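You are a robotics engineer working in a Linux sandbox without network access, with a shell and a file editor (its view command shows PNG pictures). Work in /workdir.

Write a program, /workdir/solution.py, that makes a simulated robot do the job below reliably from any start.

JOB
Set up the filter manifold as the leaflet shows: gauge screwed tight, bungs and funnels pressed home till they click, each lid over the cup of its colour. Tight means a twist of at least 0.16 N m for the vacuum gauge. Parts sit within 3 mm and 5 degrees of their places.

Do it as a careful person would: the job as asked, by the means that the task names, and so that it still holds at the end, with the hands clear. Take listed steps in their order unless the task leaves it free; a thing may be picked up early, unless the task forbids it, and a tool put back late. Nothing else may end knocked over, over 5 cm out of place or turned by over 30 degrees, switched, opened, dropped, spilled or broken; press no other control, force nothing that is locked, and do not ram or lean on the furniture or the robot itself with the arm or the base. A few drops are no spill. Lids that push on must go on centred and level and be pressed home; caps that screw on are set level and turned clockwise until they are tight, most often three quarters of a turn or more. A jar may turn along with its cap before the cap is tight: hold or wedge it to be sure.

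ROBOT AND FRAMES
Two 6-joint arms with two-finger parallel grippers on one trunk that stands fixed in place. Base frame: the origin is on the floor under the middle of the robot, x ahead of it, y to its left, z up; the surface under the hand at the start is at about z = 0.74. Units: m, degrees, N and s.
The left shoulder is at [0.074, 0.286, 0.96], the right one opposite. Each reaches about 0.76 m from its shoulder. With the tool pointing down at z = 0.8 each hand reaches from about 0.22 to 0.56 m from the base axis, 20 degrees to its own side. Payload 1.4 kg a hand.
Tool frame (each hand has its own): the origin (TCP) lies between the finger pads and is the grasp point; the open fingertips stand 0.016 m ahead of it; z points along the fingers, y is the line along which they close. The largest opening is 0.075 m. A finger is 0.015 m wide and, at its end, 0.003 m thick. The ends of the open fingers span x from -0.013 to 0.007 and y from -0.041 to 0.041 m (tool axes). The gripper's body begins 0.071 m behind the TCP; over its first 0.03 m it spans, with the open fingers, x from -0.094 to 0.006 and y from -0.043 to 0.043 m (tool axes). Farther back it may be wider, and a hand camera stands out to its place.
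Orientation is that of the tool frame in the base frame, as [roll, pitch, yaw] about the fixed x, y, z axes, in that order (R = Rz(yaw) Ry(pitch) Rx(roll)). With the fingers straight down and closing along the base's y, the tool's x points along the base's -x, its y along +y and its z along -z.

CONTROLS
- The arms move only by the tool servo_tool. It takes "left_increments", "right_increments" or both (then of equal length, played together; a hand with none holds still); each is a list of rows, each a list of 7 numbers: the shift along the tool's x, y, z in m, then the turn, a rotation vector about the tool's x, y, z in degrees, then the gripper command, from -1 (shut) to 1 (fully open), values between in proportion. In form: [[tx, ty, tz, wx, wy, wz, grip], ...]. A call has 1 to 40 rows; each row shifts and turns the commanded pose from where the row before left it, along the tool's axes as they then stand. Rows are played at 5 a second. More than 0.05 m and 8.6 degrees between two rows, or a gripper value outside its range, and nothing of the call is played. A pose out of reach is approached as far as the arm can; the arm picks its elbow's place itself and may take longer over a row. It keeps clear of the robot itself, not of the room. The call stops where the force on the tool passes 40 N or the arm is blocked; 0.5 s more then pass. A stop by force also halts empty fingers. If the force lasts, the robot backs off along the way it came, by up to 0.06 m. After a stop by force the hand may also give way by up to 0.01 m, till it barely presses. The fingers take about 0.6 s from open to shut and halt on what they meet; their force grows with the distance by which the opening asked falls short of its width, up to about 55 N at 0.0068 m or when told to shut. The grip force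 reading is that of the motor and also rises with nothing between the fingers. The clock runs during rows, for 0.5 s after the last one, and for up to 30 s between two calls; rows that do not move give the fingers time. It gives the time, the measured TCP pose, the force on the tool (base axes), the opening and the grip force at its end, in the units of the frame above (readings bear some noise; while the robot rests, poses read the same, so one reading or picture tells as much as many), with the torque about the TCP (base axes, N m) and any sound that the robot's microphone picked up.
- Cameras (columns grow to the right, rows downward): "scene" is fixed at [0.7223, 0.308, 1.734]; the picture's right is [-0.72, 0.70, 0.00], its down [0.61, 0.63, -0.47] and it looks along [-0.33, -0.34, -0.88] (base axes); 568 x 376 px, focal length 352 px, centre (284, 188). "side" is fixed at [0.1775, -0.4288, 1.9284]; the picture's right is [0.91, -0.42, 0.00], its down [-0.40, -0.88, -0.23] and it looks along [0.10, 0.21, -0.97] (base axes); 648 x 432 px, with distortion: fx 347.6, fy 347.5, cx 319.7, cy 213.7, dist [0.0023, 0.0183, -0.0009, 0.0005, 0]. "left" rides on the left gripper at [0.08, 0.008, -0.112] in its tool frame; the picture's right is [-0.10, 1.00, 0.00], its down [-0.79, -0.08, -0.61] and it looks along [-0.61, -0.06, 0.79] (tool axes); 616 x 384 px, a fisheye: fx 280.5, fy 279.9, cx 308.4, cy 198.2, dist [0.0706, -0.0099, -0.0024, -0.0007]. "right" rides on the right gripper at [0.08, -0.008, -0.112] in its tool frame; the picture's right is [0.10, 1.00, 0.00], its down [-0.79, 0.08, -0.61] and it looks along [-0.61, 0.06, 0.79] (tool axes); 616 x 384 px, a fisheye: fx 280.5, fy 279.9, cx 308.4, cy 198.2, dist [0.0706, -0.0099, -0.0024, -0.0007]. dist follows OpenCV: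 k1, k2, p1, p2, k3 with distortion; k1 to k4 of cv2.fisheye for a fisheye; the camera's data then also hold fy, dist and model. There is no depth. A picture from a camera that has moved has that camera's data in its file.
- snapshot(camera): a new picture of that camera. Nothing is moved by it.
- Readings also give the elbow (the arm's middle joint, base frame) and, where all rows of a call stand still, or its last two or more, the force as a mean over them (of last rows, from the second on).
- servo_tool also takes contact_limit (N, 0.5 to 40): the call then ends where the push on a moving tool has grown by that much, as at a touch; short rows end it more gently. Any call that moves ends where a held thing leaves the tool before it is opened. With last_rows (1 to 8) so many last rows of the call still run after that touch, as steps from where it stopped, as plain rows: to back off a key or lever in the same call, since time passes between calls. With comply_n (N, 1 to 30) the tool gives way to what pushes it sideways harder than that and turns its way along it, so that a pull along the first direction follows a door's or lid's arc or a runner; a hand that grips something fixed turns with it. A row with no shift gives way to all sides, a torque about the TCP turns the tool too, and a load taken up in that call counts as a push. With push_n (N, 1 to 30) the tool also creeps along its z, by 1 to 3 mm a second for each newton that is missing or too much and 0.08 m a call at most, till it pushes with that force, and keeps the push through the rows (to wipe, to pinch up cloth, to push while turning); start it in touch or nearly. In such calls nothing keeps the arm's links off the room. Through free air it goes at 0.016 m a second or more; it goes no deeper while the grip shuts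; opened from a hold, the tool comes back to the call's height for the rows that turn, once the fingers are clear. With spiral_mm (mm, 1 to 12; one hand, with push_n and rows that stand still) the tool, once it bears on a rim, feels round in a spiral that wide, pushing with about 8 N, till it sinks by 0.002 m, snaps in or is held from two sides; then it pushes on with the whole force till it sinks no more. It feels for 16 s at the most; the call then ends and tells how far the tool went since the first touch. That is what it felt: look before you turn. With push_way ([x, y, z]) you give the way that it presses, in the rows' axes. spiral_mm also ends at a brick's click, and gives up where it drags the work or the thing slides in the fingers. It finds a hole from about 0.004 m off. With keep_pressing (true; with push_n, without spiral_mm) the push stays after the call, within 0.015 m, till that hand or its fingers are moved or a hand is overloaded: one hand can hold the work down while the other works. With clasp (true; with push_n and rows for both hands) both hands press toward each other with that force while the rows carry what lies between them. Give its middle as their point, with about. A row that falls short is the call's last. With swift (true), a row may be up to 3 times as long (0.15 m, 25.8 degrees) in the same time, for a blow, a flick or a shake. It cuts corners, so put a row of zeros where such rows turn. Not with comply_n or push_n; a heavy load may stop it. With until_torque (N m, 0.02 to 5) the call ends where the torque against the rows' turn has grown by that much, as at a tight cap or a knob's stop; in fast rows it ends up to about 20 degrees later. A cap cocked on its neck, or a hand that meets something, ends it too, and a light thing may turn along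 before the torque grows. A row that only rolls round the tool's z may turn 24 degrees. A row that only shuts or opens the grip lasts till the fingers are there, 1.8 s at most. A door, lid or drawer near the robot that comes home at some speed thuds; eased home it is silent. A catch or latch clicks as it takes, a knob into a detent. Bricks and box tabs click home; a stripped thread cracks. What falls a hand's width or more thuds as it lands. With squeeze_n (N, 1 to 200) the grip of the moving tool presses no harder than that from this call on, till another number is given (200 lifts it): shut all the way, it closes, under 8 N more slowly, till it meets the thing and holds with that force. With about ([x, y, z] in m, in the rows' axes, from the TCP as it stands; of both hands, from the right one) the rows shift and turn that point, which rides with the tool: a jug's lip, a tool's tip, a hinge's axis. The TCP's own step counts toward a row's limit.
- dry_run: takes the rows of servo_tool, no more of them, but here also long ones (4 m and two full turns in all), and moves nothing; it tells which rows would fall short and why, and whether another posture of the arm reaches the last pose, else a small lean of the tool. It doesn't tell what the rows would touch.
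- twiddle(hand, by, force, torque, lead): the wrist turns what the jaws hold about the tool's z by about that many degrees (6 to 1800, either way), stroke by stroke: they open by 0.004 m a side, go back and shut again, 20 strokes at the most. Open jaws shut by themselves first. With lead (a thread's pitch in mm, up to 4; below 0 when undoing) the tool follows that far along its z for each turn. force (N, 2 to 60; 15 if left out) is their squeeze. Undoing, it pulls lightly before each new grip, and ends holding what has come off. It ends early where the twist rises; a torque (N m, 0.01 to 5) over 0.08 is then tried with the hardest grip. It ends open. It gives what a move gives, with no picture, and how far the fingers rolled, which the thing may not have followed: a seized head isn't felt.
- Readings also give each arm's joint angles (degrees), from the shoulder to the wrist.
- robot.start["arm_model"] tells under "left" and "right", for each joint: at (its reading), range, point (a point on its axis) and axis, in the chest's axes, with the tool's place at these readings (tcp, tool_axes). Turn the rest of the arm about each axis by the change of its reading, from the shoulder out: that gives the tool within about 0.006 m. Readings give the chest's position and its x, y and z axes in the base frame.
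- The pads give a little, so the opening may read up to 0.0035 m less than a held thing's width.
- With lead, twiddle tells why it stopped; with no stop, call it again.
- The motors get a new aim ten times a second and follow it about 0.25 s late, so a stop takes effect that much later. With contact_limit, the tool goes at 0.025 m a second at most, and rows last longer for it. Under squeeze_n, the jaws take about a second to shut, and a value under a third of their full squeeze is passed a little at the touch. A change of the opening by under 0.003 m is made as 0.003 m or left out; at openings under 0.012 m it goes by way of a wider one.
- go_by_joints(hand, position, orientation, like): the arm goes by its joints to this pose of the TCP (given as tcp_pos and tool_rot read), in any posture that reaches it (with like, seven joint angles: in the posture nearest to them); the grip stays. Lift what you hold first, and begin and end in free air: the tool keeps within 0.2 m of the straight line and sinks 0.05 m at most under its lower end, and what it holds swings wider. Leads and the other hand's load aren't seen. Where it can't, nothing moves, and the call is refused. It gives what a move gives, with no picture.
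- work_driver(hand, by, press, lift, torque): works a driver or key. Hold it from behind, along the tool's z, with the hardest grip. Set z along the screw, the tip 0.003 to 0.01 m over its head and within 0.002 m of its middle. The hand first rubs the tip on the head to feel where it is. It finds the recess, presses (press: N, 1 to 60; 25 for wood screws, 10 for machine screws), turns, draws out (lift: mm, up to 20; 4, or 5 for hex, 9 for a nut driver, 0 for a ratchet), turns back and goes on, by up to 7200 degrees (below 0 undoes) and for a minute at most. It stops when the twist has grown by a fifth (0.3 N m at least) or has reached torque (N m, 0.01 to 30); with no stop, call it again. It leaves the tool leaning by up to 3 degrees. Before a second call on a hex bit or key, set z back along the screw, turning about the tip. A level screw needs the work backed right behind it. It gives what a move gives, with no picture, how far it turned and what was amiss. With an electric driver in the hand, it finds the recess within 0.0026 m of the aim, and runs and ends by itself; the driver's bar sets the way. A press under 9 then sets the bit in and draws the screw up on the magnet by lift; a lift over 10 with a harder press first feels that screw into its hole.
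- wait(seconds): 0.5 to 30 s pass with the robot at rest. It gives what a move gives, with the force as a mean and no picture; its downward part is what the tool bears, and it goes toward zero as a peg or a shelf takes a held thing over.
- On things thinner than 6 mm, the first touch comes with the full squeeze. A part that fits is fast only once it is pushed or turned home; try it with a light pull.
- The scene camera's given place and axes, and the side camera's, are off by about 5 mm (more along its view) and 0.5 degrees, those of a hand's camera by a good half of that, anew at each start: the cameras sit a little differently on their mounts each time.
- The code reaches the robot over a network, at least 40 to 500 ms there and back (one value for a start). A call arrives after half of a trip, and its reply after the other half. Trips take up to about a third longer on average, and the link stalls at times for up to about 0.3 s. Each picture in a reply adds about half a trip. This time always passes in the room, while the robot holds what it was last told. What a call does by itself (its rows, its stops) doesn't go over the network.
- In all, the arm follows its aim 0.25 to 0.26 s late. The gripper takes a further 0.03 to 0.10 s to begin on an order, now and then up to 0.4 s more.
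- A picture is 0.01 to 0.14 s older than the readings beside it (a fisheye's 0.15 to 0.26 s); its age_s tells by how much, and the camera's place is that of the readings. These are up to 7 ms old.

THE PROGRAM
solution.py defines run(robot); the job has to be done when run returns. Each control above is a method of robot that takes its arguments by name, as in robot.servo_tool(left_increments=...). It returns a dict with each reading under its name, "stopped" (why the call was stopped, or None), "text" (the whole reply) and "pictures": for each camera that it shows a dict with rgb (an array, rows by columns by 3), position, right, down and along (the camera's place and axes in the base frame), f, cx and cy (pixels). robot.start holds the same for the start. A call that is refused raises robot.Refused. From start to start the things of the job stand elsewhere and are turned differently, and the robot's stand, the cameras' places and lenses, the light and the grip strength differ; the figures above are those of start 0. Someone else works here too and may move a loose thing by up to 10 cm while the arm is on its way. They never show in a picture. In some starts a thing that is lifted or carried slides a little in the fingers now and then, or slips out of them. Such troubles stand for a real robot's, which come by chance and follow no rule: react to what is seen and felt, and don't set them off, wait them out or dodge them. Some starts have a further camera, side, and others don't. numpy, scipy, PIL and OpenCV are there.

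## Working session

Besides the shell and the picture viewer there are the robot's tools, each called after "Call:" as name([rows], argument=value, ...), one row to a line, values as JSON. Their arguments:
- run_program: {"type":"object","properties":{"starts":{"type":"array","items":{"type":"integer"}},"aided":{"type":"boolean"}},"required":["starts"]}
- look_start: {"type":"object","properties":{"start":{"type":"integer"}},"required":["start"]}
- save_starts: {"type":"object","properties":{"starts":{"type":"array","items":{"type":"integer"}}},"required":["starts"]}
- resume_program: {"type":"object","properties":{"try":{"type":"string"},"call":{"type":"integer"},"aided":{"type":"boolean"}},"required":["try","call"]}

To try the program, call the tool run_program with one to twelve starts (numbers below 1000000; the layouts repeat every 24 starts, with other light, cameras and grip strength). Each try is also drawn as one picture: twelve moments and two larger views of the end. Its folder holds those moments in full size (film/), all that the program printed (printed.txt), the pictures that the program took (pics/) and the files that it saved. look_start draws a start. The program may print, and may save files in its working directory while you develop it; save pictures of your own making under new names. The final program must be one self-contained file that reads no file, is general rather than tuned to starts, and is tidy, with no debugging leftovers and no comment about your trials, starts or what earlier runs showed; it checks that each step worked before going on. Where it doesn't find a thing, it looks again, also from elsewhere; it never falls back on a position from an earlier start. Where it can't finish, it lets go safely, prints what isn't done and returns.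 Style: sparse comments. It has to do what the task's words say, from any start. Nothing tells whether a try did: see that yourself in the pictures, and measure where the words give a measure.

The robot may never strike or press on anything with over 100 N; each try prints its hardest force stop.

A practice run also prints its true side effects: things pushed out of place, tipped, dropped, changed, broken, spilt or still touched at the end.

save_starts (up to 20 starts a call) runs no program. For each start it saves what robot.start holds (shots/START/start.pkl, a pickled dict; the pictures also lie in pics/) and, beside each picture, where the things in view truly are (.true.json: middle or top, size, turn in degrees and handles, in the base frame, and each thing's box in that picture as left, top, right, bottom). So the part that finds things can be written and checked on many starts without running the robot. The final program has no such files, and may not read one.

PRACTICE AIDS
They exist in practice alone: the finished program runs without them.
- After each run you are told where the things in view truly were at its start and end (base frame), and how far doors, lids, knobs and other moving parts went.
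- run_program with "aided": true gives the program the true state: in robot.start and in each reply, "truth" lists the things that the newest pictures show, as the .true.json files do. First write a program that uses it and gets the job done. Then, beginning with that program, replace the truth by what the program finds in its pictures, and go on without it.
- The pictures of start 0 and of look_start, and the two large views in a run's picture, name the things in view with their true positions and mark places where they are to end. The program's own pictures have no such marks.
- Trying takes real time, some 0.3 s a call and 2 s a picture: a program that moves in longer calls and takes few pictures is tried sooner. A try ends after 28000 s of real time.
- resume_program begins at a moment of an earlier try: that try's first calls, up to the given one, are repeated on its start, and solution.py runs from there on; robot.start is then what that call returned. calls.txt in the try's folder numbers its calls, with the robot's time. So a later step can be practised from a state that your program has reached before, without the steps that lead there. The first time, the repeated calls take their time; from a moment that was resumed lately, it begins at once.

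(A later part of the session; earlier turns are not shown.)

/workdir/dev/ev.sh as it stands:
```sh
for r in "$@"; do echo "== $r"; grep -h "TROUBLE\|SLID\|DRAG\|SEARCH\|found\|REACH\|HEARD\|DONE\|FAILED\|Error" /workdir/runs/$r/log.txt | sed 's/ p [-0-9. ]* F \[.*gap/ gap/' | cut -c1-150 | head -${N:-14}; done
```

Call:
run_program(starts=[0,1,8,12,13,16,17,22], aided=true)

```text
start 0: the program ran to its end; ended at 1012 s after 667 calls; force stops 0; side effects: none; picture: runs/022_start0/film.png
truly, at the start (base frame, m): vacuum manifold middle [0.49, -0.291, 0.78], turned -90.0 degrees; filter support middle [0.44, -0.663, 0.768], turned 84.0 degrees; porous disc middle [0.669, -0.508, 0.745], turned -21.0 degrees; red funnel lid middle [0.27, -0.094, 0.754], turned 87.0 degrees; filter support middle [0.3, -0.707, 0.768], turned 155.0 degrees; porous disc middle [0.622, -0.39, 0.745], turned -45.0 degrees; green funnel lid middle [0.487, 0.159, 0.754], turned -76.0 degrees; filter support middle [0.596, -0.589, 0.768], turned 72.0 degrees; porous disc middle [0.399, -0.651, 0.745], turned 163.0 degrees; blue funnel lid middle [0.334, 0.107, 0.754], turned 166.0 degrees; rubber bung middle [0.564, -0.012, 0.754], turned -9.0 degrees; filter funnel middle [0.617, -0.285, 0.768], turned 69.0 degrees; rubber bung middle [0.286, 0.2, 0.754], turned -140.0 degrees; filter funnel middle [0.73, 0.115, 0.768], turned -15.0 degrees; rubber bung middle [0.368, -0.242, 0.754], turned -176.0 degrees; filter funnel middle [0.607, -0.169, 0.768], turned -127.0 degrees
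truly, at the end (base frame, m): vacuum manifold middle [0.49, -0.291, 0.78], turned -90.0 degrees; filter support middle [0.49, -0.341, 0.836], turned 131.0 degrees; porous disc middle [0.491, -0.16, 0.864], turned 44.0 degrees; red funnel lid middle [0.49, -0.161, 0.938], turned 28.0 degrees; filter support middle [0.49, -0.25, 0.836], turned -145.0 degrees; porous disc middle [0.49, -0.341, 0.864], turned -94.0 degrees; green funnel lid middle [0.49, -0.25, 0.938], turned -124.0 degrees; filter support middle [0.49, -0.16, 0.836], turned 123.0 degrees; porous disc middle [0.49, -0.25, 0.864], turned -151.0 degrees; blue funnel lid middle [0.489, -0.341, 0.938], turned 106.0 degrees; rubber bung middle [0.49, -0.16, 0.818], turned -24.0 degrees; filter funnel middle [0.49, -0.16, 0.894], turned -165.0 degrees; rubber bung middle [0.49, -0.34, 0.818], turned 161.0 degrees; filter funnel middle [0.49, -0.341, 0.894], turned -89.0 degrees; rubber bung middle [0.49, -0.25, 0.818], turned 172.0 degrees; filter funnel middle [0.49, -0.25, 0.894], turned -134.0 degrees

start 1: the program ran to its end; ended at 708 s after 399 calls; force stops 0; side effects: none; picture: runs/022_start1/film.png
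truly, at the start (base frame, m): vacuum manifold middle [0.49, -0.191, 0.78], turned -90.0 degrees; filter support middle [0.324, -0.236, 0.768], turned -166.0 degrees; porous disc middle [0.374, -0.373, 0.745], turned 171.0 degrees; red funnel lid middle [0.276, -0.14, 0.754], turned -156.0 degrees; filter support middle [0.458, -0.655, 0.768], turned -56.0 degrees; porous disc middle [0.661, -0.641, 0.745], turned 174.0 degrees; green funnel lid middle [0.603, -0.061, 0.754], turned 147.0 degrees; filter support middle [0.315, -0.537, 0.768], turned -75.0 degrees; porous disc middle [0.608, -0.296, 0.745], turned 96.0 degrees; blue funnel lid middle [0.66, 0.237, 0.754], turned -94.0 degrees; rubber bung middle [0.278, -0.022, 0.754], turned -76.0 degrees; filter funnel middle [0.62, 0.082, 0.768], turned 26.0 degrees; rubber bung middle [0.438, 0.173, 0.754], turned -119.0 degrees; filter funnel middle [0.367, -0.126, 0.768], turned -94.0 degrees; rubber bung middle [0.34, 0.07, 0.754], turned -100.0 degrees; filter funnel middle [0.434, 0.086, 0.768], turned -113.0 degrees
truly, at the end (base frame, m): vacuum manifold middle [0.49, -0.191, 0.78], turned -90.0 degrees; filter support middle [0.49, -0.24, 0.836], turned -166.0 degrees; porous disc middle [0.49, -0.15, 0.864], turned -154.0 degrees; red funnel lid middle [0.276, -0.14, 0.754], turned -156.0 degrees; filter support middle [0.49, -0.06, 0.836], turned 4.0 degrees; porous disc middle [0.604, -0.598, 0.745], turned 174.0 degrees; green funnel lid middle [0.603, -0.061, 0.754], turned 147.0 degrees; filter support middle [0.49, -0.15, 0.836], turned -15.0 degrees; porous disc middle [0.49, -0.06, 0.864], turned 71.0 degrees; blue funnel lid middle [0.66, 0.237, 0.754], turned -94.0 degrees; rubber bung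 middle [0.49, -0.24, 0.818], turned -111.0 degrees; filter funnel middle [0.62, 0.082, 0.768], turned 26.0 degrees; rubber bung middle [0.49, -0.06, 0.818], turned -131.0 degrees; filter funnel middle [0.367, -0.126, 0.768], turned -94.0 degrees; rubber bung middle [0.49, -0.15, 0.818], turned -135.0 degrees; filter funnel middle [0.434, 0.086, 0.768], turned -113.0 degrees
Gave up: a disc is out of reach. Not done: disc over the blue cup, funnel over the red cup, funnel over the green cup, funnel over the blue cup, lid over the red cup, lid over the green cup, lid over the blue cup.

start 8: the program ran to its end; ended at 736 s after 388 calls; force stops 0; side effects: none; picture: runs/022_start8/film.png
truly, at the start (base frame, m): vacuum manifold middle [0.426, -0.149, 0.78], turned -87.0 degrees; filter support middle [0.55, -0.053, 0.768], turned -83.0 degrees; porous disc middle [0.379, -0.388, 0.745], turned 33.0 degrees; red funnel lid middle [0.26, 0.246, 0.754], turned 102.0 degrees; filter support middle [0.633, -0.568, 0.768], turned 173.0 degrees; porous disc middle [0.322, -0.563, 0.745], turned 146.0 degrees; green funnel lid middle [0.696, 0.183, 0.754], turned -78.0 degrees; filter support middle [0.54, -0.386, 0.768], turned 73.0 degrees; porous disc middle [0.309, -0.429, 0.745], turned -64.0 degrees; blue funnel lid middle [0.442, 0.267, 0.754], turned 170.0 degrees; rubber bung middle [0.255, -0.092, 0.754], turned 45.0 degrees; filter funnel middle [0.258, -0.2, 0.768], turned -117.0 degrees; rubber bung middle [0.355, 0.197, 0.754], turned -107.0 degrees; filter funnel middle [0.541, 0.13, 0.768], turned 91.0 degrees; rubber bung middle [0.376, 0.353, 0.754], turned -161.0 degrees; filter funnel middle [0.538, 0.321, 0.768],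 turned 169.0 degrees
truly, at the end (base frame, m): vacuum manifold middle [0.426, -0.149, 0.78], turned -87.0 degrees; filter support middle [0.421, -0.019, 0.836], turned -71.0 degrees; porous disc middle [0.379, -0.388, 0.745], turned 33.0 degrees; red funnel lid middle [0.26, 0.246, 0.754], turned 102.0 degrees; filter support middle [0.633, -0.568, 0.768], turned 173.0 degrees; porous disc middle [0.322, -0.563, 0.745], turned 146.0 degrees; green funnel lid middle [0.696, 0.183, 0.754], turned -78.0 degrees; filter support middle [0.425, -0.109, 0.836], turned 109.0 degrees; porous disc middle [0.309, -0.429, 0.745], turned -64.0 degrees; blue funnel lid middle [0.442, 0.267, 0.754], turned 170.0 degrees; rubber bung middle [0.429, -0.199, 0.818], turned -3.0 degrees; filter funnel middle [0.258, -0.2, 0.768], turned -117.0 degrees; rubber bung middle [0.421, -0.019, 0.818], turned -92.0 degrees; filter funnel middle [0.541, 0.13, 0.768], turned 91.0 degrees; rubber bung middle [0.425, -0.109, 0.818], turned 28.0 degrees; filter funnel middle [0.538, 0.321, 0.768], turned 169.0 degrees
Gave up: a support is out of reach. Not done: support over the blue cup, disc over the red cup, disc over the green cup, disc over the blue cup, funnel over the red cup, funnel over the green cup, funnel over the blue cup, lid over the red cup, lid over the green cup, lid over the blue cup.

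start 12: the program ran to its end; ended at 792 s after 464 calls; force stops 0; side effects: none; picture: runs/022_start12/film.png
truly, at the start (base frame, m): vacuum manifold middle [0.54, -0.141, 0.78], turned -90.0 degrees; filter support middle [0.498, -0.478, 0.768], turned -117.0 degrees; porous disc middle [0.407, -0.166, 0.745], turned 113.0 degrees; red funnel lid middle [0.349, -0.018, 0.754], turned 28.0 degrees; filter support middle [0.575, -0.596, 0.768], turned 34.0 degrees; porous disc middle [0.496, -0.576, 0.745], turned -108.0 degrees; green funnel lid middle [0.331, 0.09, 0.754], turned 7.0 degrees; filter support middle [0.792, -0.478, 0.768], turned 92.0 degrees; porous disc middle [0.775, -0.406, 0.745], turned -63.0 degrees; blue funnel lid middle [0.59, 0.155, 0.754], turned 26.0 degrees; rubber bung middle [0.637, -0.138, 0.754], turned -114.0 degrees; filter funnel middle [0.688, 0.17, 0.768], turned 10.0 degrees; rubber bung middle [0.421, 0.083, 0.754], turned 56.0 degrees; filter funnel middle [0.562, 0.274, 0.768], turned -126.0 degrees; rubber bung middle [0.398, 0.174, 0.754], turned -74.0 degrees; filter funnel middle [0.373, 0.249, 0.768], turned -12.0 degrees
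truly, at the end (base frame, m): vacuum manifold middle [0.54, -0.141, 0.78], turned -90.0 degrees; filter support middle [0.54, -0.19, 0.836], turned -141.0 degrees; porous disc middle [0.54, -0.191, 0.864], turned 27.0 degrees; red funnel lid middle [0.349, -0.018, 0.754], turned 28.0 degrees; filter support middle [0.54, -0.01, 0.836], turned 107.0 degrees; porous disc middle [0.54, -0.011, 0.864], turned -35.0 degrees; green funnel lid middle [0.331, 0.09, 0.754], turned 7.0 degrees; filter support middle [0.54, -0.1, 0.836], turned 122.0 degrees; porous disc middle [0.775, -0.406, 0.745], turned -63.0 degrees; blue funnel lid middle [0.59, 0.155, 0.754], turned 26.0 degrees; rubber bung middle [0.54, -0.01, 0.818], turned -76.0 degrees; filter funnel middle [0.688, 0.17, 0.768], turned 10.0 degrees; rubber bung middle [0.54, -0.1, 0.818], turned 33.0 degrees; filter funnel middle [0.562, 0.274, 0.768], turned -126.0 degrees; rubber bung middle [0.54, -0.19, 0.818], turned -122.0 degrees; filter funnel middle [0.373, 0.249, 0.768], turned -12.0 degrees
Gave up: a disc is out of reach. Not done: disc over the red cup, disc over the green cup, funnel over the red cup, funnel over the green cup, funnel over the blue cup, lid over the red cup, lid over the green cup, lid over the blue cup.

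start 13: the program ran to its end; ended at 962 s after 552 calls; force stops 0; side effects: none; picture: runs/022_start13/film.png
truly, at the start (base frame, m): vacuum manifold middle [0.438, -0.282, 0.78], turned -87.0 degrees; filter support middle [0.305, -0.773, 0.768], turned -43.0 degrees; porous disc middle [0.564, -0.417, 0.745], turned 44.0 degrees; red funnel lid middle [0.685, 0.068, 0.754], turned 138.0 degrees; filter support middle [0.508, -0.797, 0.768], turned -46.0 degrees; porous disc middle [0.313, -0.426, 0.745], turned -94.0 degrees; green funnel lid middle [0.257, -0.205, 0.754], turned -134.0 degrees; filter support middle [0.367, -0.559, 0.768], turned -71.0 degrees; porous disc middle [0.426, -0.695, 0.745], turned 10.0 degrees; blue funnel lid middle [0.253, 0.056, 0.754], turned 33.0 degrees; rubber bung middle [0.359, 0.087, 0.754], turned -44.0 degrees; filter funnel middle [0.283, -0.053, 0.768], turned -175.0 degrees; rubber bung middle [0.487, 0.101, 0.754], turned -25.0 degrees; filter funnel middle [0.566, -0.042, 0.768], turned -30.0 degrees; rubber bung middle [0.434, -0.027, 0.754], turned 102.0 degrees; filter funnel middle [0.287, 0.166, 0.768], turned 169.0 degrees
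truly, at the end (base frame, m): vacuum manifold middle [0.437, -0.282, 0.78], turned -87.0 degrees; filter support middle [0.44, -0.332, 0.836], turned 16.0 degrees; porous disc middle [0.436, -0.242, 0.864], turned 21.0 degrees; red funnel lid middle [0.432, -0.152, 0.938], turned 115.0 degrees; filter support middle [0.432, -0.152, 0.836], turned 26.0 degrees; porous disc middle [0.431, -0.152, 0.864], turned -35.0 degrees; green funnel lid middle [0.435, -0.242, 0.938], turned 166.0 degrees; filter support middle [0.436, -0.242, 0.836], turned -22.0 degrees; porous disc middle [0.44, -0.332, 0.864], turned 168.0 degrees; blue funnel lid middle [0.44, -0.332, 0.938], turned -40.0 degrees; rubber bung middle [0.44, -0.332, 0.818], turned -92.0 degrees; filter funnel middle [0.436, -0.242, 0.894], turned -155.0 degrees; rubber bung middle [0.432, -0.152, 0.818], turned -50.0 degrees; filter funnel middle [0.432, -0.152, 0.894], turned -72.0 degrees; rubber bung middle [0.436, -0.242, 0.818], turned 79.0 degrees; filter funnel middle [0.44, -0.332, 0.894], turned 165.0 degrees

start 16: the program ran to its end; ended at 1104 s after 718 calls; force stops 0; side effects: none; picture: runs/022_start16/film.png
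truly, at the start (base frame, m): vacuum manifold middle [0.459, -0.245, 0.78], turned -90.0 degrees; filter support middle [0.314, -0.351, 0.768], turned -35.0 degrees; porous disc middle [0.579, -0.412, 0.745], turned -137.0 degrees; red funnel lid middle [0.248, -0.138, 0.754], turned 115.0 degrees; filter support middle [0.409, -0.742, 0.768], turned 143.0 degrees; porous disc middle [0.598, -0.209, 0.745], turned -46.0 degrees; green funnel lid middle [0.564, 0.01, 0.754], turned 122.0 degrees; filter support middle [0.615, -0.574, 0.768], turned 52.0 degrees; porous disc middle [0.367, -0.445, 0.745], turned 0.0 degrees; blue funnel lid middle [0.467, 0.11, 0.754], turned -114.0 degrees; rubber bung middle [0.354, 0.058, 0.754], turned 107.0 degrees; filter funnel middle [0.436, 0.001, 0.768], turned 66.0 degrees; rubber bung middle [0.584, 0.128, 0.754], turned 40.0 degrees; filter funnel middle [0.256, 0.056, 0.768], turned -164.0 degrees; rubber bung middle [0.264, 0.157, 0.754], turned 159.0 degrees; filter funnel middle [0.494, 0.212, 0.768], turned -116.0 degrees
truly, at the end (base frame, m): vacuum manifold middle [0.459, -0.245, 0.78], turned -90.0 degrees; filter support middle [0.458, -0.294, 0.836], turned -23.0 degrees; porous disc middle [0.46, -0.114, 0.864], turned -124.0 degrees; red funnel lid middle [0.46, -0.113, 0.938], turned 55.0 degrees; filter support middle [0.459, -0.204, 0.836], turned -158.0 degrees; porous disc middle [0.459, -0.204, 0.864], turned 61.0 degrees; green funnel lid middle [0.458, -0.204, 0.938], turned 120.0 degrees; filter support middle [0.46, -0.114, 0.836], turned 100.0 degrees; porous disc middle [0.458, -0.294, 0.864], turned 23.0 degrees; blue funnel lid middle [0.458, -0.294, 0.938], turned -164.0 degrees;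 rubber bung middle [0.458, -0.294, 0.818], turned 58.0 degrees; filter funnel middle [0.458, -0.294, 0.894], turned -107.0 degrees; rubber bung middle [0.46, -0.114, 0.818], turned 3.0 degrees; filter funnel middle [0.46, -0.114, 0.894], turned -171.0 degrees; rubber bung middle [0.459, -0.204, 0.818], turned 99.0 degrees; filter funnel middle [0.459, -0.204, 0.894], turned 164.0 degrees

start 17: the program ran to its end; ended at 1112 s after 658 calls; force stops 0; side effects: none; picture: runs/022_start17/film.png
truly, at the start (base frame, m): vacuum manifold middle [0.469, -0.118, 0.78], turned -90.0 degrees; filter support middle [0.469, -0.54, 0.768], turned 81.0 degrees; porous disc middle [0.716, -0.479, 0.745], turned 119.0 degrees; red funnel lid middle [0.404, 0.21, 0.754], turned -89.0 degrees; filter support middle [0.58, -0.093, 0.768], turned 41.0 degrees; porous disc middle [0.362, -0.505, 0.745], turned 123.0 degrees; green funnel lid middle [0.351, -0.078, 0.754], turned 40.0 degrees; filter support middle [0.45, -0.406, 0.768], turned -121.0 degrees; porous disc middle [0.721, -0.347, 0.745], turned 26.0 degrees; blue funnel lid middle [0.672, 0.276, 0.754], turned 19.0 degrees; rubber bung middle [0.389, 0.125, 0.754], turned 146.0 degrees; filter funnel middle [0.581, 0.058, 0.768], turned -77.0 degrees; rubber bung middle [0.328, 0.2, 0.754], turned -74.0 degrees; filter funnel middle [0.571, 0.173, 0.768], turned 66.0 degrees; rubber bung middle [0.309, 0.288, 0.754], turned -158.0 degrees; filter funnel middle [0.521, 0.296, 0.768], turned -142.0 degrees
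truly, at the end (base frame, m): vacuum manifold middle [0.469, -0.118, 0.78], turned -90.0 degrees; filter support middle [0.469, -0.167, 0.836], turned 123.0 degrees; porous disc middle [0.469, -0.078, 0.864], turned 154.0 degrees; red funnel lid middle [0.47, 0.013, 0.938], turned -113.0 degrees; filter support middle [0.47, 0.012, 0.836], turned 53.0 degrees; porous disc middle [0.469, -0.167, 0.864], turned -160.0 degrees; green funnel lid middle [0.469, -0.078, 0.938], turned 4.0 degrees; filter support middle [0.47, -0.078, 0.836], turned -85.0 degrees; porous disc middle [0.47, 0.013, 0.864], turned 73.0 degrees; blue funnel lid middle [0.47, -0.168, 0.938], turned -29.0 degrees; rubber bung middle [0.469, 0.012, 0.818], turned 135.0 degrees; filter funnel middle [0.47, 0.012, 0.894], turned 64.0 degrees; rubber bung middle [0.469, -0.078, 0.818], turned -112.0 degrees; filter funnel middle [0.469, -0.167, 0.894], turned 117.0 degrees; rubber bung middle [0.469, -0.168, 0.818], turned 145.0 degrees; filter funnel middle [0.47, -0.078, 0.894], turned -169.0 degrees

start 22: the program ran to its end; ended at 671 s after 404 calls; force stops 0; side effects: none; picture: runs/022_start22/film.png
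truly, at the start (base frame, m): vacuum manifold middle [0.49, -0.291, 0.78], turned -90.0 degrees; filter support middle [0.278, -0.381, 0.768], turned 127.0 degrees; porous disc middle [0.731, -0.606, 0.745], turned 77.0 degrees; red funnel lid middle [0.284, 0.179, 0.754], turned -178.0 degrees; filter support middle [0.597, -0.573, 0.758], turned 87.0 degrees; porous disc middle [0.611, -0.418, 0.745], turned 167.0 degrees; green funnel lid middle [0.436, 0.032, 0.754], turned 14.0 degrees; filter support middle [0.291, -0.473, 0.768], turned 164.0 degrees; porous disc middle [0.35, -0.658, 0.745], turned -27.0 degrees; blue funnel lid middle [0.298, -0.113, 0.754], turned -77.0 degrees; rubber bung middle [0.609, -0.252, 0.754], turned 91.0 degrees; filter funnel middle [0.322, 0.093, 0.768], turned 3.0 degrees; rubber bung middle [0.304, -0.246, 0.754], turned 155.0 degrees; filter funnel middle [0.386, -0.112, 0.768], turned 91.0 degrees; rubber bung middle [0.388, 0.165, 0.754], turned 175.0 degrees; filter funnel middle [0.639, 0.0, 0.768], turned 5.0 degrees
truly, at the end (base frame, m): vacuum manifold middle [0.49, -0.291, 0.78], turned -90.0 degrees; filter support middle [0.489, -0.251, 0.836], turned -172.0 degrees; porous disc middle [0.731, -0.606, 0.745], turned 77.0 degrees; red funnel lid middle [0.284, 0.179, 0.754], turned -178.0 degrees; filter support middle [0.49, -0.16, 0.836], turned 152.0 degrees; porous disc middle [0.49, -0.16, 0.864], turned 143.0 degrees; green funnel lid middle [0.436, 0.032, 0.754], turned 14.0 degrees; filter support middle [0.489, -0.341, 0.836], turned -160.0 degrees; porous disc middle [0.49, -0.25, 0.864], turned 34.0 degrees; blue funnel lid middle [0.298, -0.113, 0.754], turned -77.0 degrees; rubber bung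 middle [0.49, -0.16, 0.818], turned 103.0 degrees; filter funnel middle [0.322, 0.093, 0.768], turned 3.0 degrees; rubber bung middle [0.49, -0.34, 0.818], turned 143.0 degrees; filter funnel middle [0.386, -0.112, 0.768], turned 91.0 degrees; rubber bung middle [0.49, -0.25, 0.818], turned 127.0 degrees; filter funnel middle [0.639, 0.0, 0.768], turned 5.0 degrees
Gave up: a disc is out of reach. Not done: disc over the blue cup, funnel over the red cup, funnel over the green cup, funnel over the blue cup, lid over the red cup, lid over the green cup, lid over the blue cup.
```

```bash
cd /workdir && wc -l src/*.py && cd runs && sh ../dev/ev.sh 022*
```

```text
  121 src/a_geom.py
  201 src/b_body.py
  228 src/c_view.py
  222 src/d_arm.py
  143 src/e_calib.py
  295 src/f_detect.py
  258 src/g_plan.py
  367 src/h_work.py
 1835 total
== 022_start0
158 311   SLID -5.2 0.8 -2.0 turn 0.4
230 410 TROUBLE a support is not where it was gap 67.5 
232 413 SEARCH {('support', None): 1}
236 418  found  support at 607.6 -564.0 759.5 tilt 58 {}
252 448   SLID 0.3 4.1 -3.2 turn 4.5
576 890   SLID -2.5 0.1 -1.4 turn 0.9
603 928   SLID -1.9 0.1 0.8 turn 1.8
667 1012 DONE cpu 88 []
== 022_start1
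35 48   REACH s the arm can: row 5 (row 5: the arm can't take that pose from this posture; short by 0.011 m and 1.0 degrees) [-23.  60.  19.  75.  90.
178 357 TROUBLE a bung is not where it was gap 51.1 
180 360 SEARCH {('bung', None): 1}
184 367  found  bung at 289.7 -83.3 754.0 tilt 0 {}
221 422   SLID -1.0 0.7 -3.1 turn 0.5
364 627 DRAG  disc at 659.8 -650.6 745.0 tilt 0
374 650 DRAG  disc at 625.6 -632.7 742.0 tilt 0
374 650 TROUBLE a disc is out of reach gap 14.0 
376 656 DRAG  disc at 625.6 -632.7 742.0 tilt 0
376 656 TROUBLE a disc is out of reach gap 28.0 
378 662 DRAG  disc at 625.6 -632.7 742.0 tilt 0
378 662 TROUBLE a disc is out of reach gap 42.0 
380 667 DRAG  disc at 625.6 -632.7 742.0 tilt 0
380 667 TROUBLE a disc is out of reach gap 56.0 
== 022_start12
189 355   SLID 1.5 -0.1 -2.4 turn 0.5
217 393   REACH s the arm can: row 5 (row 5: the arm can't take that pose from this posture; short by 0.011 m and 1.0 degrees) [32. 68. 15. 84. 88. -0
271 478   SLID -11.0 -2.2 7.7 turn 12.9
306 531 TROUBLE a support has moved gap 67.1 
403 665 TROUBLE a disc sits askew gap 53.6 
416 689   SLID -2.5 0.3 4.8 turn 5.2
439 720 DRAG  disc at 771.1 -406.7 745.0 tilt 0
439 720 TROUBLE a disc is out of reach gap 55.1 
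441 727 DRAG  disc at 537.1 -7.2 860.4 tilt 14
441 727 TROUBLE a disc is out of reach gap 69.2 
443 733 DRAG  disc at 771.1 -406.7 745.0 tilt 0
443 733 TROUBLE a disc is out of reach gap 74.9 
445 738 DRAG  disc at 537.1 -7.2 860.4 tilt 14
445 738 TROUBLE a disc is out of reach gap 74.9 
== 022_start13
552 961 DONE cpu 68 []
== 022_start16
132 271   SLID -1.7 -0.3 2.9 turn 0.6
313 516 TROUBLE a disc sits askew gap 55.0 
324 532 TROUBLE the fingers missed a disc gap 54.1 
336 548 TROUBLE the fingers missed a disc gap 54.1 
348 564 TROUBLE the fingers missed a disc gap 54.1 
360 579 TROUBLE the fingers missed a disc gap 54.4 
373 596 TROUBLE the fingers missed a disc gap 54.1 
377 604 TROUBLE a disc is not where it was gap 53.1 
379 608 SEARCH {('disc', None): 1}
410 682  found {}
504 813 TROUBLE the manifold is not where it was gap 55.4 
516 832 SEARCH {}
520 837  found {}
570 907   SLID -1.9 -0.1 -1.1 turn 0.8
== 022_start17
190 372   SLID -1.4 0.1 2.7 turn 0.2
257 471   SLID -2.1 0.3 -4.8 turn 1.1
368 642 DRAG  disc at 722.9 -477.1 745.0 tilt 0
382 673 TROUBLE a disc is not where it was gap 53.9 
384 677 SEARCH {('disc', None): 1}
388 681  found  disc at 628.8 -444.8 745.0 tilt 0 {}
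480 825   REACH far as the arm can: row 4 (row 4: joint 4 at its end (1 is at the shoulder); short by 0.025 m and 8.0 degrees) [ 24.  68.  16.  85. 10
481 825 TROUBLE the manifold is not where it was gap 55.1 
494 847 SEARCH {}
504 866  found {}
658 1112 DONE cpu 81 []
== 022_start22
237 420   SLID -2.8 0.4 1.7 turn 2.4
250 436   REACH s far as the arm can: row 2 (row 2: joint 4 at its end (1 is at the shoulder); short by 0.0 m and 0.0 degrees) [  1.  42. 140. -89.  4
253 440 TROUBLE the manifold is not where it was gap 67.0 
255 443 SEARCH {}
259 448  found {}
379 616 DRAG  disc at 730.4 -607.4 745.0 tilt 0
379 616 TROUBLE a disc is out of reach gap 53.2 
381 622 DRAG  disc at 730.4 -607.4 745.0 tilt 0
381 622 TROUBLE a disc is out of reach gap 67.3 
383 626 DRAG  disc at 730.4 -607.4 745.0 tilt 0
383 626 TROUBLE a disc is out of reach gap 75.0 
385 630 DRAG  disc at 730.4 -607.4 745.0 tilt 0
385 630 TROUBLE a disc is out of reach gap 75.0 
387 634 DRAG  disc at 730.4 -607.4 745.0 tilt 0
== 022_start8
169 316   SLID -1.6 0.0 2.6 turn 0.6
228 398 TROUBLE a bung did not come home gap 50.4 
246 420 TROUBLE a bung did not come home gap 51.1 
264 442 TROUBLE a bung did not come home gap 49.7 
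284 470 TROUBLE a bung did not come home gap 51.1 
363 591 TROUBLE a support is out of reach gap 67.0 
365 606 TROUBLE a support is out of reach gap 74.9 
367 619 TROUBLE a support is out of reach gap 74.9 
369 631 TROUBLE a support is out of reach gap 74.9 
371 643 TROUBLE a support is out of reach gap 74.9 
373 654 TROUBLE a support is out of reach gap 74.9 
375 666 TROUBLE a support is out of reach gap 74.9 
377 676 TROUBLE a support is out of reach gap 74.9 
379 688 TROUBLE a support is out of reach gap 74.9 
```

```bash
cd /workdir && cat src/g_plan.py
```

```text
# ---------------------------------------------------------------- keeping clear

def hand_balls():
    """Balls that fill the shut hand: place and radius, the room that each needs (mm), and its finger's side."""
    balls = []
    for z in (16, 10, 3, -6, -15, -25, -35, -45, -55, -64):
        low, high, thickness = (np.interp(z, FINGER[:, 0], column) for column in FINGER.T[1:])
        spots = [(x, thickness) for x in np.linspace(low, high, int((high - low) / 14) + 2)] + [(low, 0), (high, 0)]
        balls += [(x, side * y, z, 0, 2.5 - 0.06 * z, side) for x, y in spots for side in (-1, 1)]
    balls += [(*spot, 14, 7, 0) for spot in box((-84, -57, -31, -4), (-32, -11, 11, 32), (-78, -98))]
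    balls += [(-44, 0, z, 33, 8, 0) for z in (-120, -145, -170, -190)]
    balls += [(x, 0, -128, 14, 5, 0) for x in (5, 28, 50, 70)] + [(92, y, -126, 22, 6, 0) for y in (-8, 8)]
    return np.array(balls) / [1000, 1000, 1000, 1000, 1000, 1]


BALLS = hand_balls()
LINK_SHARES = np.array([(1 - s, s, 0) for s in np.linspace(0.3, 1, 7)] + [(0, 0.5, 0.5)])
RADII = np.r_[BALLS[:, 3], [0.043] * len(LINK_SHARES)]
NEEDS = np.r_[BALLS[:, 4], [0.008] * len(LINK_SHARES)]
TRUNK = Body("trunk", np.zeros(3), np.eye(3), shape=Shape(
    blocks=[box((-200, 172), (-440, 440), (798, 880)), box((-200, 110), (-360, 360), (0, 1020))]))
HOVER = 0.07


def arm_balls(arm, q, gap):
    p, R, joints, _ = arm.chain(q)
    local = BALLS[:, :3] + np.multiply.outer(gap, BALLS[:, 5:] * Y / 2)
    return np.concatenate([p[:, None] + local @ R.transpose(0, 2, 1), LINK_SHARES @ joints[:, 2:5]], 1)


def clearance(points, bodies, reach, floor=TABLE - 0.003):
    """How far each point is from the floor and from the bodies; right up to the given reach."""
    least = (points[..., 2] - floor).ravel()
    reach, spots = np.broadcast_to(reach, points.shape[:-1]).ravel(), points.reshape(-1, 3)
    low, high = np.float32(spots.T - reach).copy(), np.float32(spots.T + reach).copy()
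    for body in bodies:
        corners = np.float32(body.corners)[:, :, None]
        near = np.nonzero(np.all((high > corners.min(0)) & (low < corners.max(0)), 0))[0]
        if len(near):
            least[near] = np.minimum(least[near], body.distance(spots[near]))
    return least.reshape(points.shape[:-1])


def slack(arm, q, bodies, floor=TABLE - 0.003, gap=None):
    """For each posture, the room that the arm and its load have to spare."""
    points, sizes = arm_balls(arm, q, arm.gap if gap is None else gap), RADII + NEEDS
    if arm.held:
        p, R = arm.fk(q)
        points = np.concatenate([points, p[:, None] + arm.held.corners[::2] @ R.transpose(0, 2, 1)], 1)
        sizes = np.r_[sizes, np.zeros(points.shape[1] - len(sizes))]
    return np.min(clearance(points, [TRUNK, *bodies], sizes + 0.03, floor) - sizes, 1)


def raised(arm, q):
    """Postures above and behind the given one, the nearest first."""
    p, R = arm.fk(q)
    lift, back = np.array([(z, r) for z in (0, 0.04, 0.08, 0.13, 0.19, 0.26) for r in (0, 0.07, 0.16)]).T[:, :, None]
    shifts = lift * Z - back * unit(flat(p - shoulder(arm.hand)))
    postures = arm.ik(p + shifts[np.argsort(norm(shifts))], R + 0 * lift[:, None])[0]
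    return np.clip(postures, LOW + arm.zero + 1, HIGH + arm.zero - 1)


def find_path(arm, goal, bodies):
    """Postures that lead to the goal, well above the bench except near both ends."""
    start = arm.joints
    ends = arm.fk(np.array([start, goal]))[0]
    given = np.minimum(slack(arm, np.array([start, goal]), bodies), 0.004) - 0.003

    def free(q):
        away = norm(arm.fk(q)[0][:, None] - ends)
        floor = TABLE - 0.003 + np.clip(0.4 * away.min(1, keepdims=True) - 0.01, 0, 0.06)
        return slack(arm, q, bodies, floor) > np.minimum((given + 0.2 * away).min(1), 0.02)

    nodes = np.vstack([raised(arm, q) for q in (start, (start + goal) / 2, goal)])
    nodes = np.vstack([start, goal, nodes[free(nodes)]])
    marks = arm_balls(arm, nodes, arm.gap)[:, ::12]
    lengths = norm(marks[:, None] - marks).max(2) + 0.01
    checked = set()
    while True:
        total, onward = dijkstra(lengths, indices=1, return_predecessors=True)
        if np.isinf(total[0]):
            raise Trouble("no free way for the arm")
        path = [0]
        while path[-1] != 1:
            path.append(onward[path[-1]])
        legs = set(zip(path, path[1:])) - checked
        if not legs:
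            return nodes[path[1:]]
        for a, b in legs:
            if free(np.linspace(nodes[a], nodes[b], int(lengths[a, b] / 0.012) + 2)).all():
                checked.add((a, b))
            else:
                lengths[a, b] = lengths[b, a] = 0


# ---------------------------------------------------------------- choosing grasps

# Where each kind can be held: width, height of the fingers' lowest point and depth in the fingers (mm),
# the tool's roll and a cost.
GRIPS = {"gauge": [(48, 16, 4, 0, 0)], "bung": [(38, 18.5, 11, 0, 0)], "disc": [(40, 1.5, 12, 0, 0)],
         "support": [(54, 35, 7, 0, 0), (54, 37, 14, 0, 0.5)]
         + [(54, 37, depth, roll, abs(roll) / 30 + depth / 12) for roll in (-40, -24, 24, 40) for depth in (12, 19)],
         "funnel": [(55.5, 45, 0, 0, 0), (55.5, 30, 0, 0, 0.1), (55.5, 58, 8, 0, 0.4), (55.5, 4, 8, 0, 1)],
         "lid": [(17.5, 13, 8, 0, 0), (58, 2, 10, 0, 1)]}
HOP = 1.5
STROKE_STEP = 6


class Grasps:
    """Tool poses in a part's frame: one row for each grip and lean, one column for each heading."""

    def __init__(self, kind):
        width, floor, depth, roll, self.cost, lean = np.transpose(
            [(*grip, lean) for grip in GRIPS[kind] for lean in np.arange(-180, 180, 6)])
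        height = floor + (16 - depth) * abs(np.cos(np.radians(lean))) + 6 * abs(np.sin(np.radians(lean)))
        self.width = width / 1000
        self.R = tool(np.arange(0, 360, 12), lean[:, None]) @ turn(2, roll[:, None])
        self.p = (height[:, None, None] * Z - depth[:, None, None] * self.R[..., 2]) / 1000


GRASPS = {kind: Grasps(kind) for kind in GRIPS}


def opening(width):
    return width + 0.014


def way_out(p, R):
    """The way along which open fingers come free: upward, and away from the robot's beam."""
    up = Z + X * np.clip((0.22 - p[..., :1]) / 0.04, 0, 1)
    return unit(up - R[..., 1] * np.sum(up * R[..., 1], -1, keepdims=True))


def posture_costs(arm, p, R, rise=0.0):
    """How awkward each tool pose is for the arm; infinite where it is out of reach."""
    q, margin = arm.ik(p, R)
    margin = np.minimum(margin, arm.ik(p + rise * Z, R)[1])
    cost = (0.4 * (angle(R[..., 2], -Z) / 45) ** 2 + 3 * R[..., 2, 1] ** 2 + 0.1 * (q[..., 5] / 100) ** 2
            + 0.2 * (q[..., 4] / 60 - 1.5) ** 2 + 0.3 * np.maximum(1 - margin / 6, 0) ** 2)
    return np.where((margin > 1) & (R[..., 2, 2] < 0.2) & (abs(R[..., 2, 1]) < 0.7), cost, np.inf)


def room_costs(arm, p, R, gap, body, others, blindness=1):
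    """How cramped the hand is at each pose round the body, and on its way there."""
    balls, way = arm_balls(arm, arm.ik(p, R)[0], gap), way_out(p, R)[:, None]
    others, room = around(others, body.p, 0.3), np.full(len(p), 3.0)
    for lift in np.linspace(0, HOVER, 4):
        alive = room > 1
        spare = clearance(balls[alive] + lift * way[alive], [TRUNK, *others], RADII + 3 * NEEDS) - RADII
        room[alive] = np.minimum(room[alive], np.min(spare / NEEDS, 1, initial=3))
    room[clearance(balls, [body], 0.002).min(1) < 0.001] = 0
    blind = clearance(np.linspace(p + R @ arm.mount[0], body.middle, 10)[1:-2], others, 0.002).min(0) < 0.001
    return np.where(room > 1, (3 - room) ** 2 / 2 + blindness * blind, np.inf)


class Stop:
    """A part at one pose, with each arm's best way to hold it there by each grasp."""

    def __init__(self, arms, body, others, rise=0.0):
        self.arms, self.body, self.grasps = arms, body, GRASPS[body.kind]
        frame = turn(2, heading(body.axis)) @ turn(1, angle(body.axis, Z))
        self.p, self.R = body.p + self.grasps.p @ frame.T, frame @ self.grasps.R
        costs = np.full((len(arms), *self.p.shape[:2]), np.inf)
        for arm, cost in zip(arms, costs):
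            least = posture_costs(arm, self.p, self.R, rise)
            rank = least.argsort(1).argsort(1)
            for first, last in ((0, 1), (1, 5), (5, 99)):
                todo = np.nonzero((rank >= first) & (rank < last) & (least < cost.min(1, keepdims=True) - 0.05))
                gaps = opening(self.grasps.width[todo[0]])
                cost[todo] = least[todo] + room_costs(arm, self.p[todo], self.R[todo], gaps, body, others)
        self.costs, self.headings = costs.min(2) + self.grasps.cost / 2, costs.argmin(2)

    def hold(self, choice):
        """Arm, width and tool pose for an index into the costs."""
        hand, grasp = np.unravel_index(choice, self.costs.shape)
        pose = grasp, self.headings[hand, grasp]
        return self.arms[hand], self.grasps.width[grasp], self.p[pose], self.R[pose]


def longest_stroke(arms, body, grip_at, gap, others):
    """The arm and the tool frames that turn an upright part farthest clockwise in one grasp."""
    strokes = []
    for arm, lean in ((arm, lean) for arm in arms for lean in (0, 12, 24, 36)):
        R = tool(heading(body.p - shoulder(arm.hand)) + np.arange(108, -109, -STROKE_STEP), lean)
        p = np.tile(body.p + grip_at, (len(R), 1))
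        bad = np.isinf(posture_costs(arm, p, R)) | (room_costs(arm, p, R, gap, body, others, blindness=0) > 0.3)
        for run in np.split(np.arange(len(R)), np.nonzero(bad)[0]):
            strokes.append((np.sum(~bad[run]) / (1 + lean / 8), arm, R[run[~bad[run]]]))
    _, arm, frames = max(strokes, key=lambda stroke: stroke[0])
    if len(frames) < 6:
        raise Trouble(f"no room to turn the {body.kind}")
    return arm, frames


def free_spots(bench, others, count):
    """Roomy spots on the table, within both arms' reach where possible."""
    spots = BENCH[::3, ::3].reshape(-1, 3)
    inside = -np.max(spots[:, :2] @ bench.area.equations[:, :2].T + bench.area.equations[:, 2], 1)
    spots = spots[(inside > -0.01) & (spots[:, 0] > 0.25)]
    room = np.minimum(clearance(spots + 0.03 * Z, others, 0.1, 0), 0.09)
    reaches = np.array([norm(flat(spots - shoulder(hand))) for hand in SIDE])
    worth = np.where(room > 0.05, room - 0.3 * np.maximum(reaches.max(0), 0.5) - np.maximum(reaches.min(0), 0.42), -9)
    chosen = []
    while len(chosen) < count and worth.max() > -9:
        chosen.append(spots[worth.argmax()])
        worth[norm(spots - chosen[-1]) < 0.06] = -9
    return chosen


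def best_route(start, relays, goal, direct=True):
    """The cost and the stops of the cheapest way to carry a part, with a new grasp at each stop."""
    stops = [start, *relays, goal]
    costs = np.array([stop.costs.ravel() for stop in stops])
    links = np.nan_to_num(np.min(costs[:, None] + costs, 2) + HOP, posinf=0)
    links[-1, 0] *= direct
    total, onward = dijkstra(links, indices=len(stops) - 1, return_predecessors=True)
    route = [0]
    while onward[route[-1]] >= 0:
        route.append(onward[route[-1]])
    return total[0], [stops[i] for i in route]


def find_drag(arms, part, others):
    """The arm, the tool pose and the shift by which a fingertip draws a flat part within grasp."""
    arm = min(arms, key=lambda arm: norm(part.p - shoulder(arm.hand)))
    bearing = heading(part.p - shoulder(arm.hand))
    yaw, pitch, roll = np.reshape(np.meshgrid(np.arange(-18, 19, 6), np.arange(30, 70, 3), [-84, -60, 60, 84]), (3, -1))
    R = tool(bearing + yaw, pitch) @ turn(2, roll)
    p = part.top - R @ FINGERTIP
    reaching = np.minimum(*(arm.ik(p + lift * Z, R)[1] for lift in (-0.006, 0.03))) > 2
    p, R = p[reaching], R[reaching]
    for length in (0.04, 0.07, 0.1) if len(p) else ():
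        for veer in (0, 20, -20, 40, -40, 60, -60):
            steps = np.linspace(0, -length * turn(2, bearing + veer)[:, 0], 5)
            if clearance(part.middle + steps, others, 0.03, 0)[1:].min() < 0.028:
                continue
            room = np.min([np.where(margin > 1, slack(arm, q, others, gap=0), -1)
                           for q, margin in (arm.ik(p + step, R) for step in steps)], 0)
            if room.max() > 0 and Stop(arms, part.at(part.p + 0.7 * steps[-1]), others).costs.min() < 2 * HOP:
                best = np.argmax(np.minimum(room, 0.005) - 0.001 * R[:, 2, 2])
                return arm, p[best], R[best], steps[-1]
    raise Trouble(f"a {part.kind} is out of reach")


def find_route(bench, start, goal, direct=True):
    """The direct way if it is easy, else one by way of the table."""
    part, relays = start.body, []
    others = without(bench.bodies, part) + [bench.slot(*place) for place in PLACES if place not in bench.seated]
    cost, route = best_route(start, relays, goal, direct)
    lying = [(tilt, yaw) for tilt in RESTS[part.kind] if tilt % 180 for yaw in range(0, 360, 30)]
    for enough, count, poses in ((2 * HOP + 0.3, 6, [(0, 0)]), (3 * HOP + 1, 3, lying[:12])):
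        if cost > enough:
            relays += [Stop(start.arms, resting(part.kind, spot, *pose, part.colour), others)
                       for spot in free_spots(bench, others, count) for pose in poses]
            cost, route = best_route(start, relays, goal, direct)
    return cost, route
```

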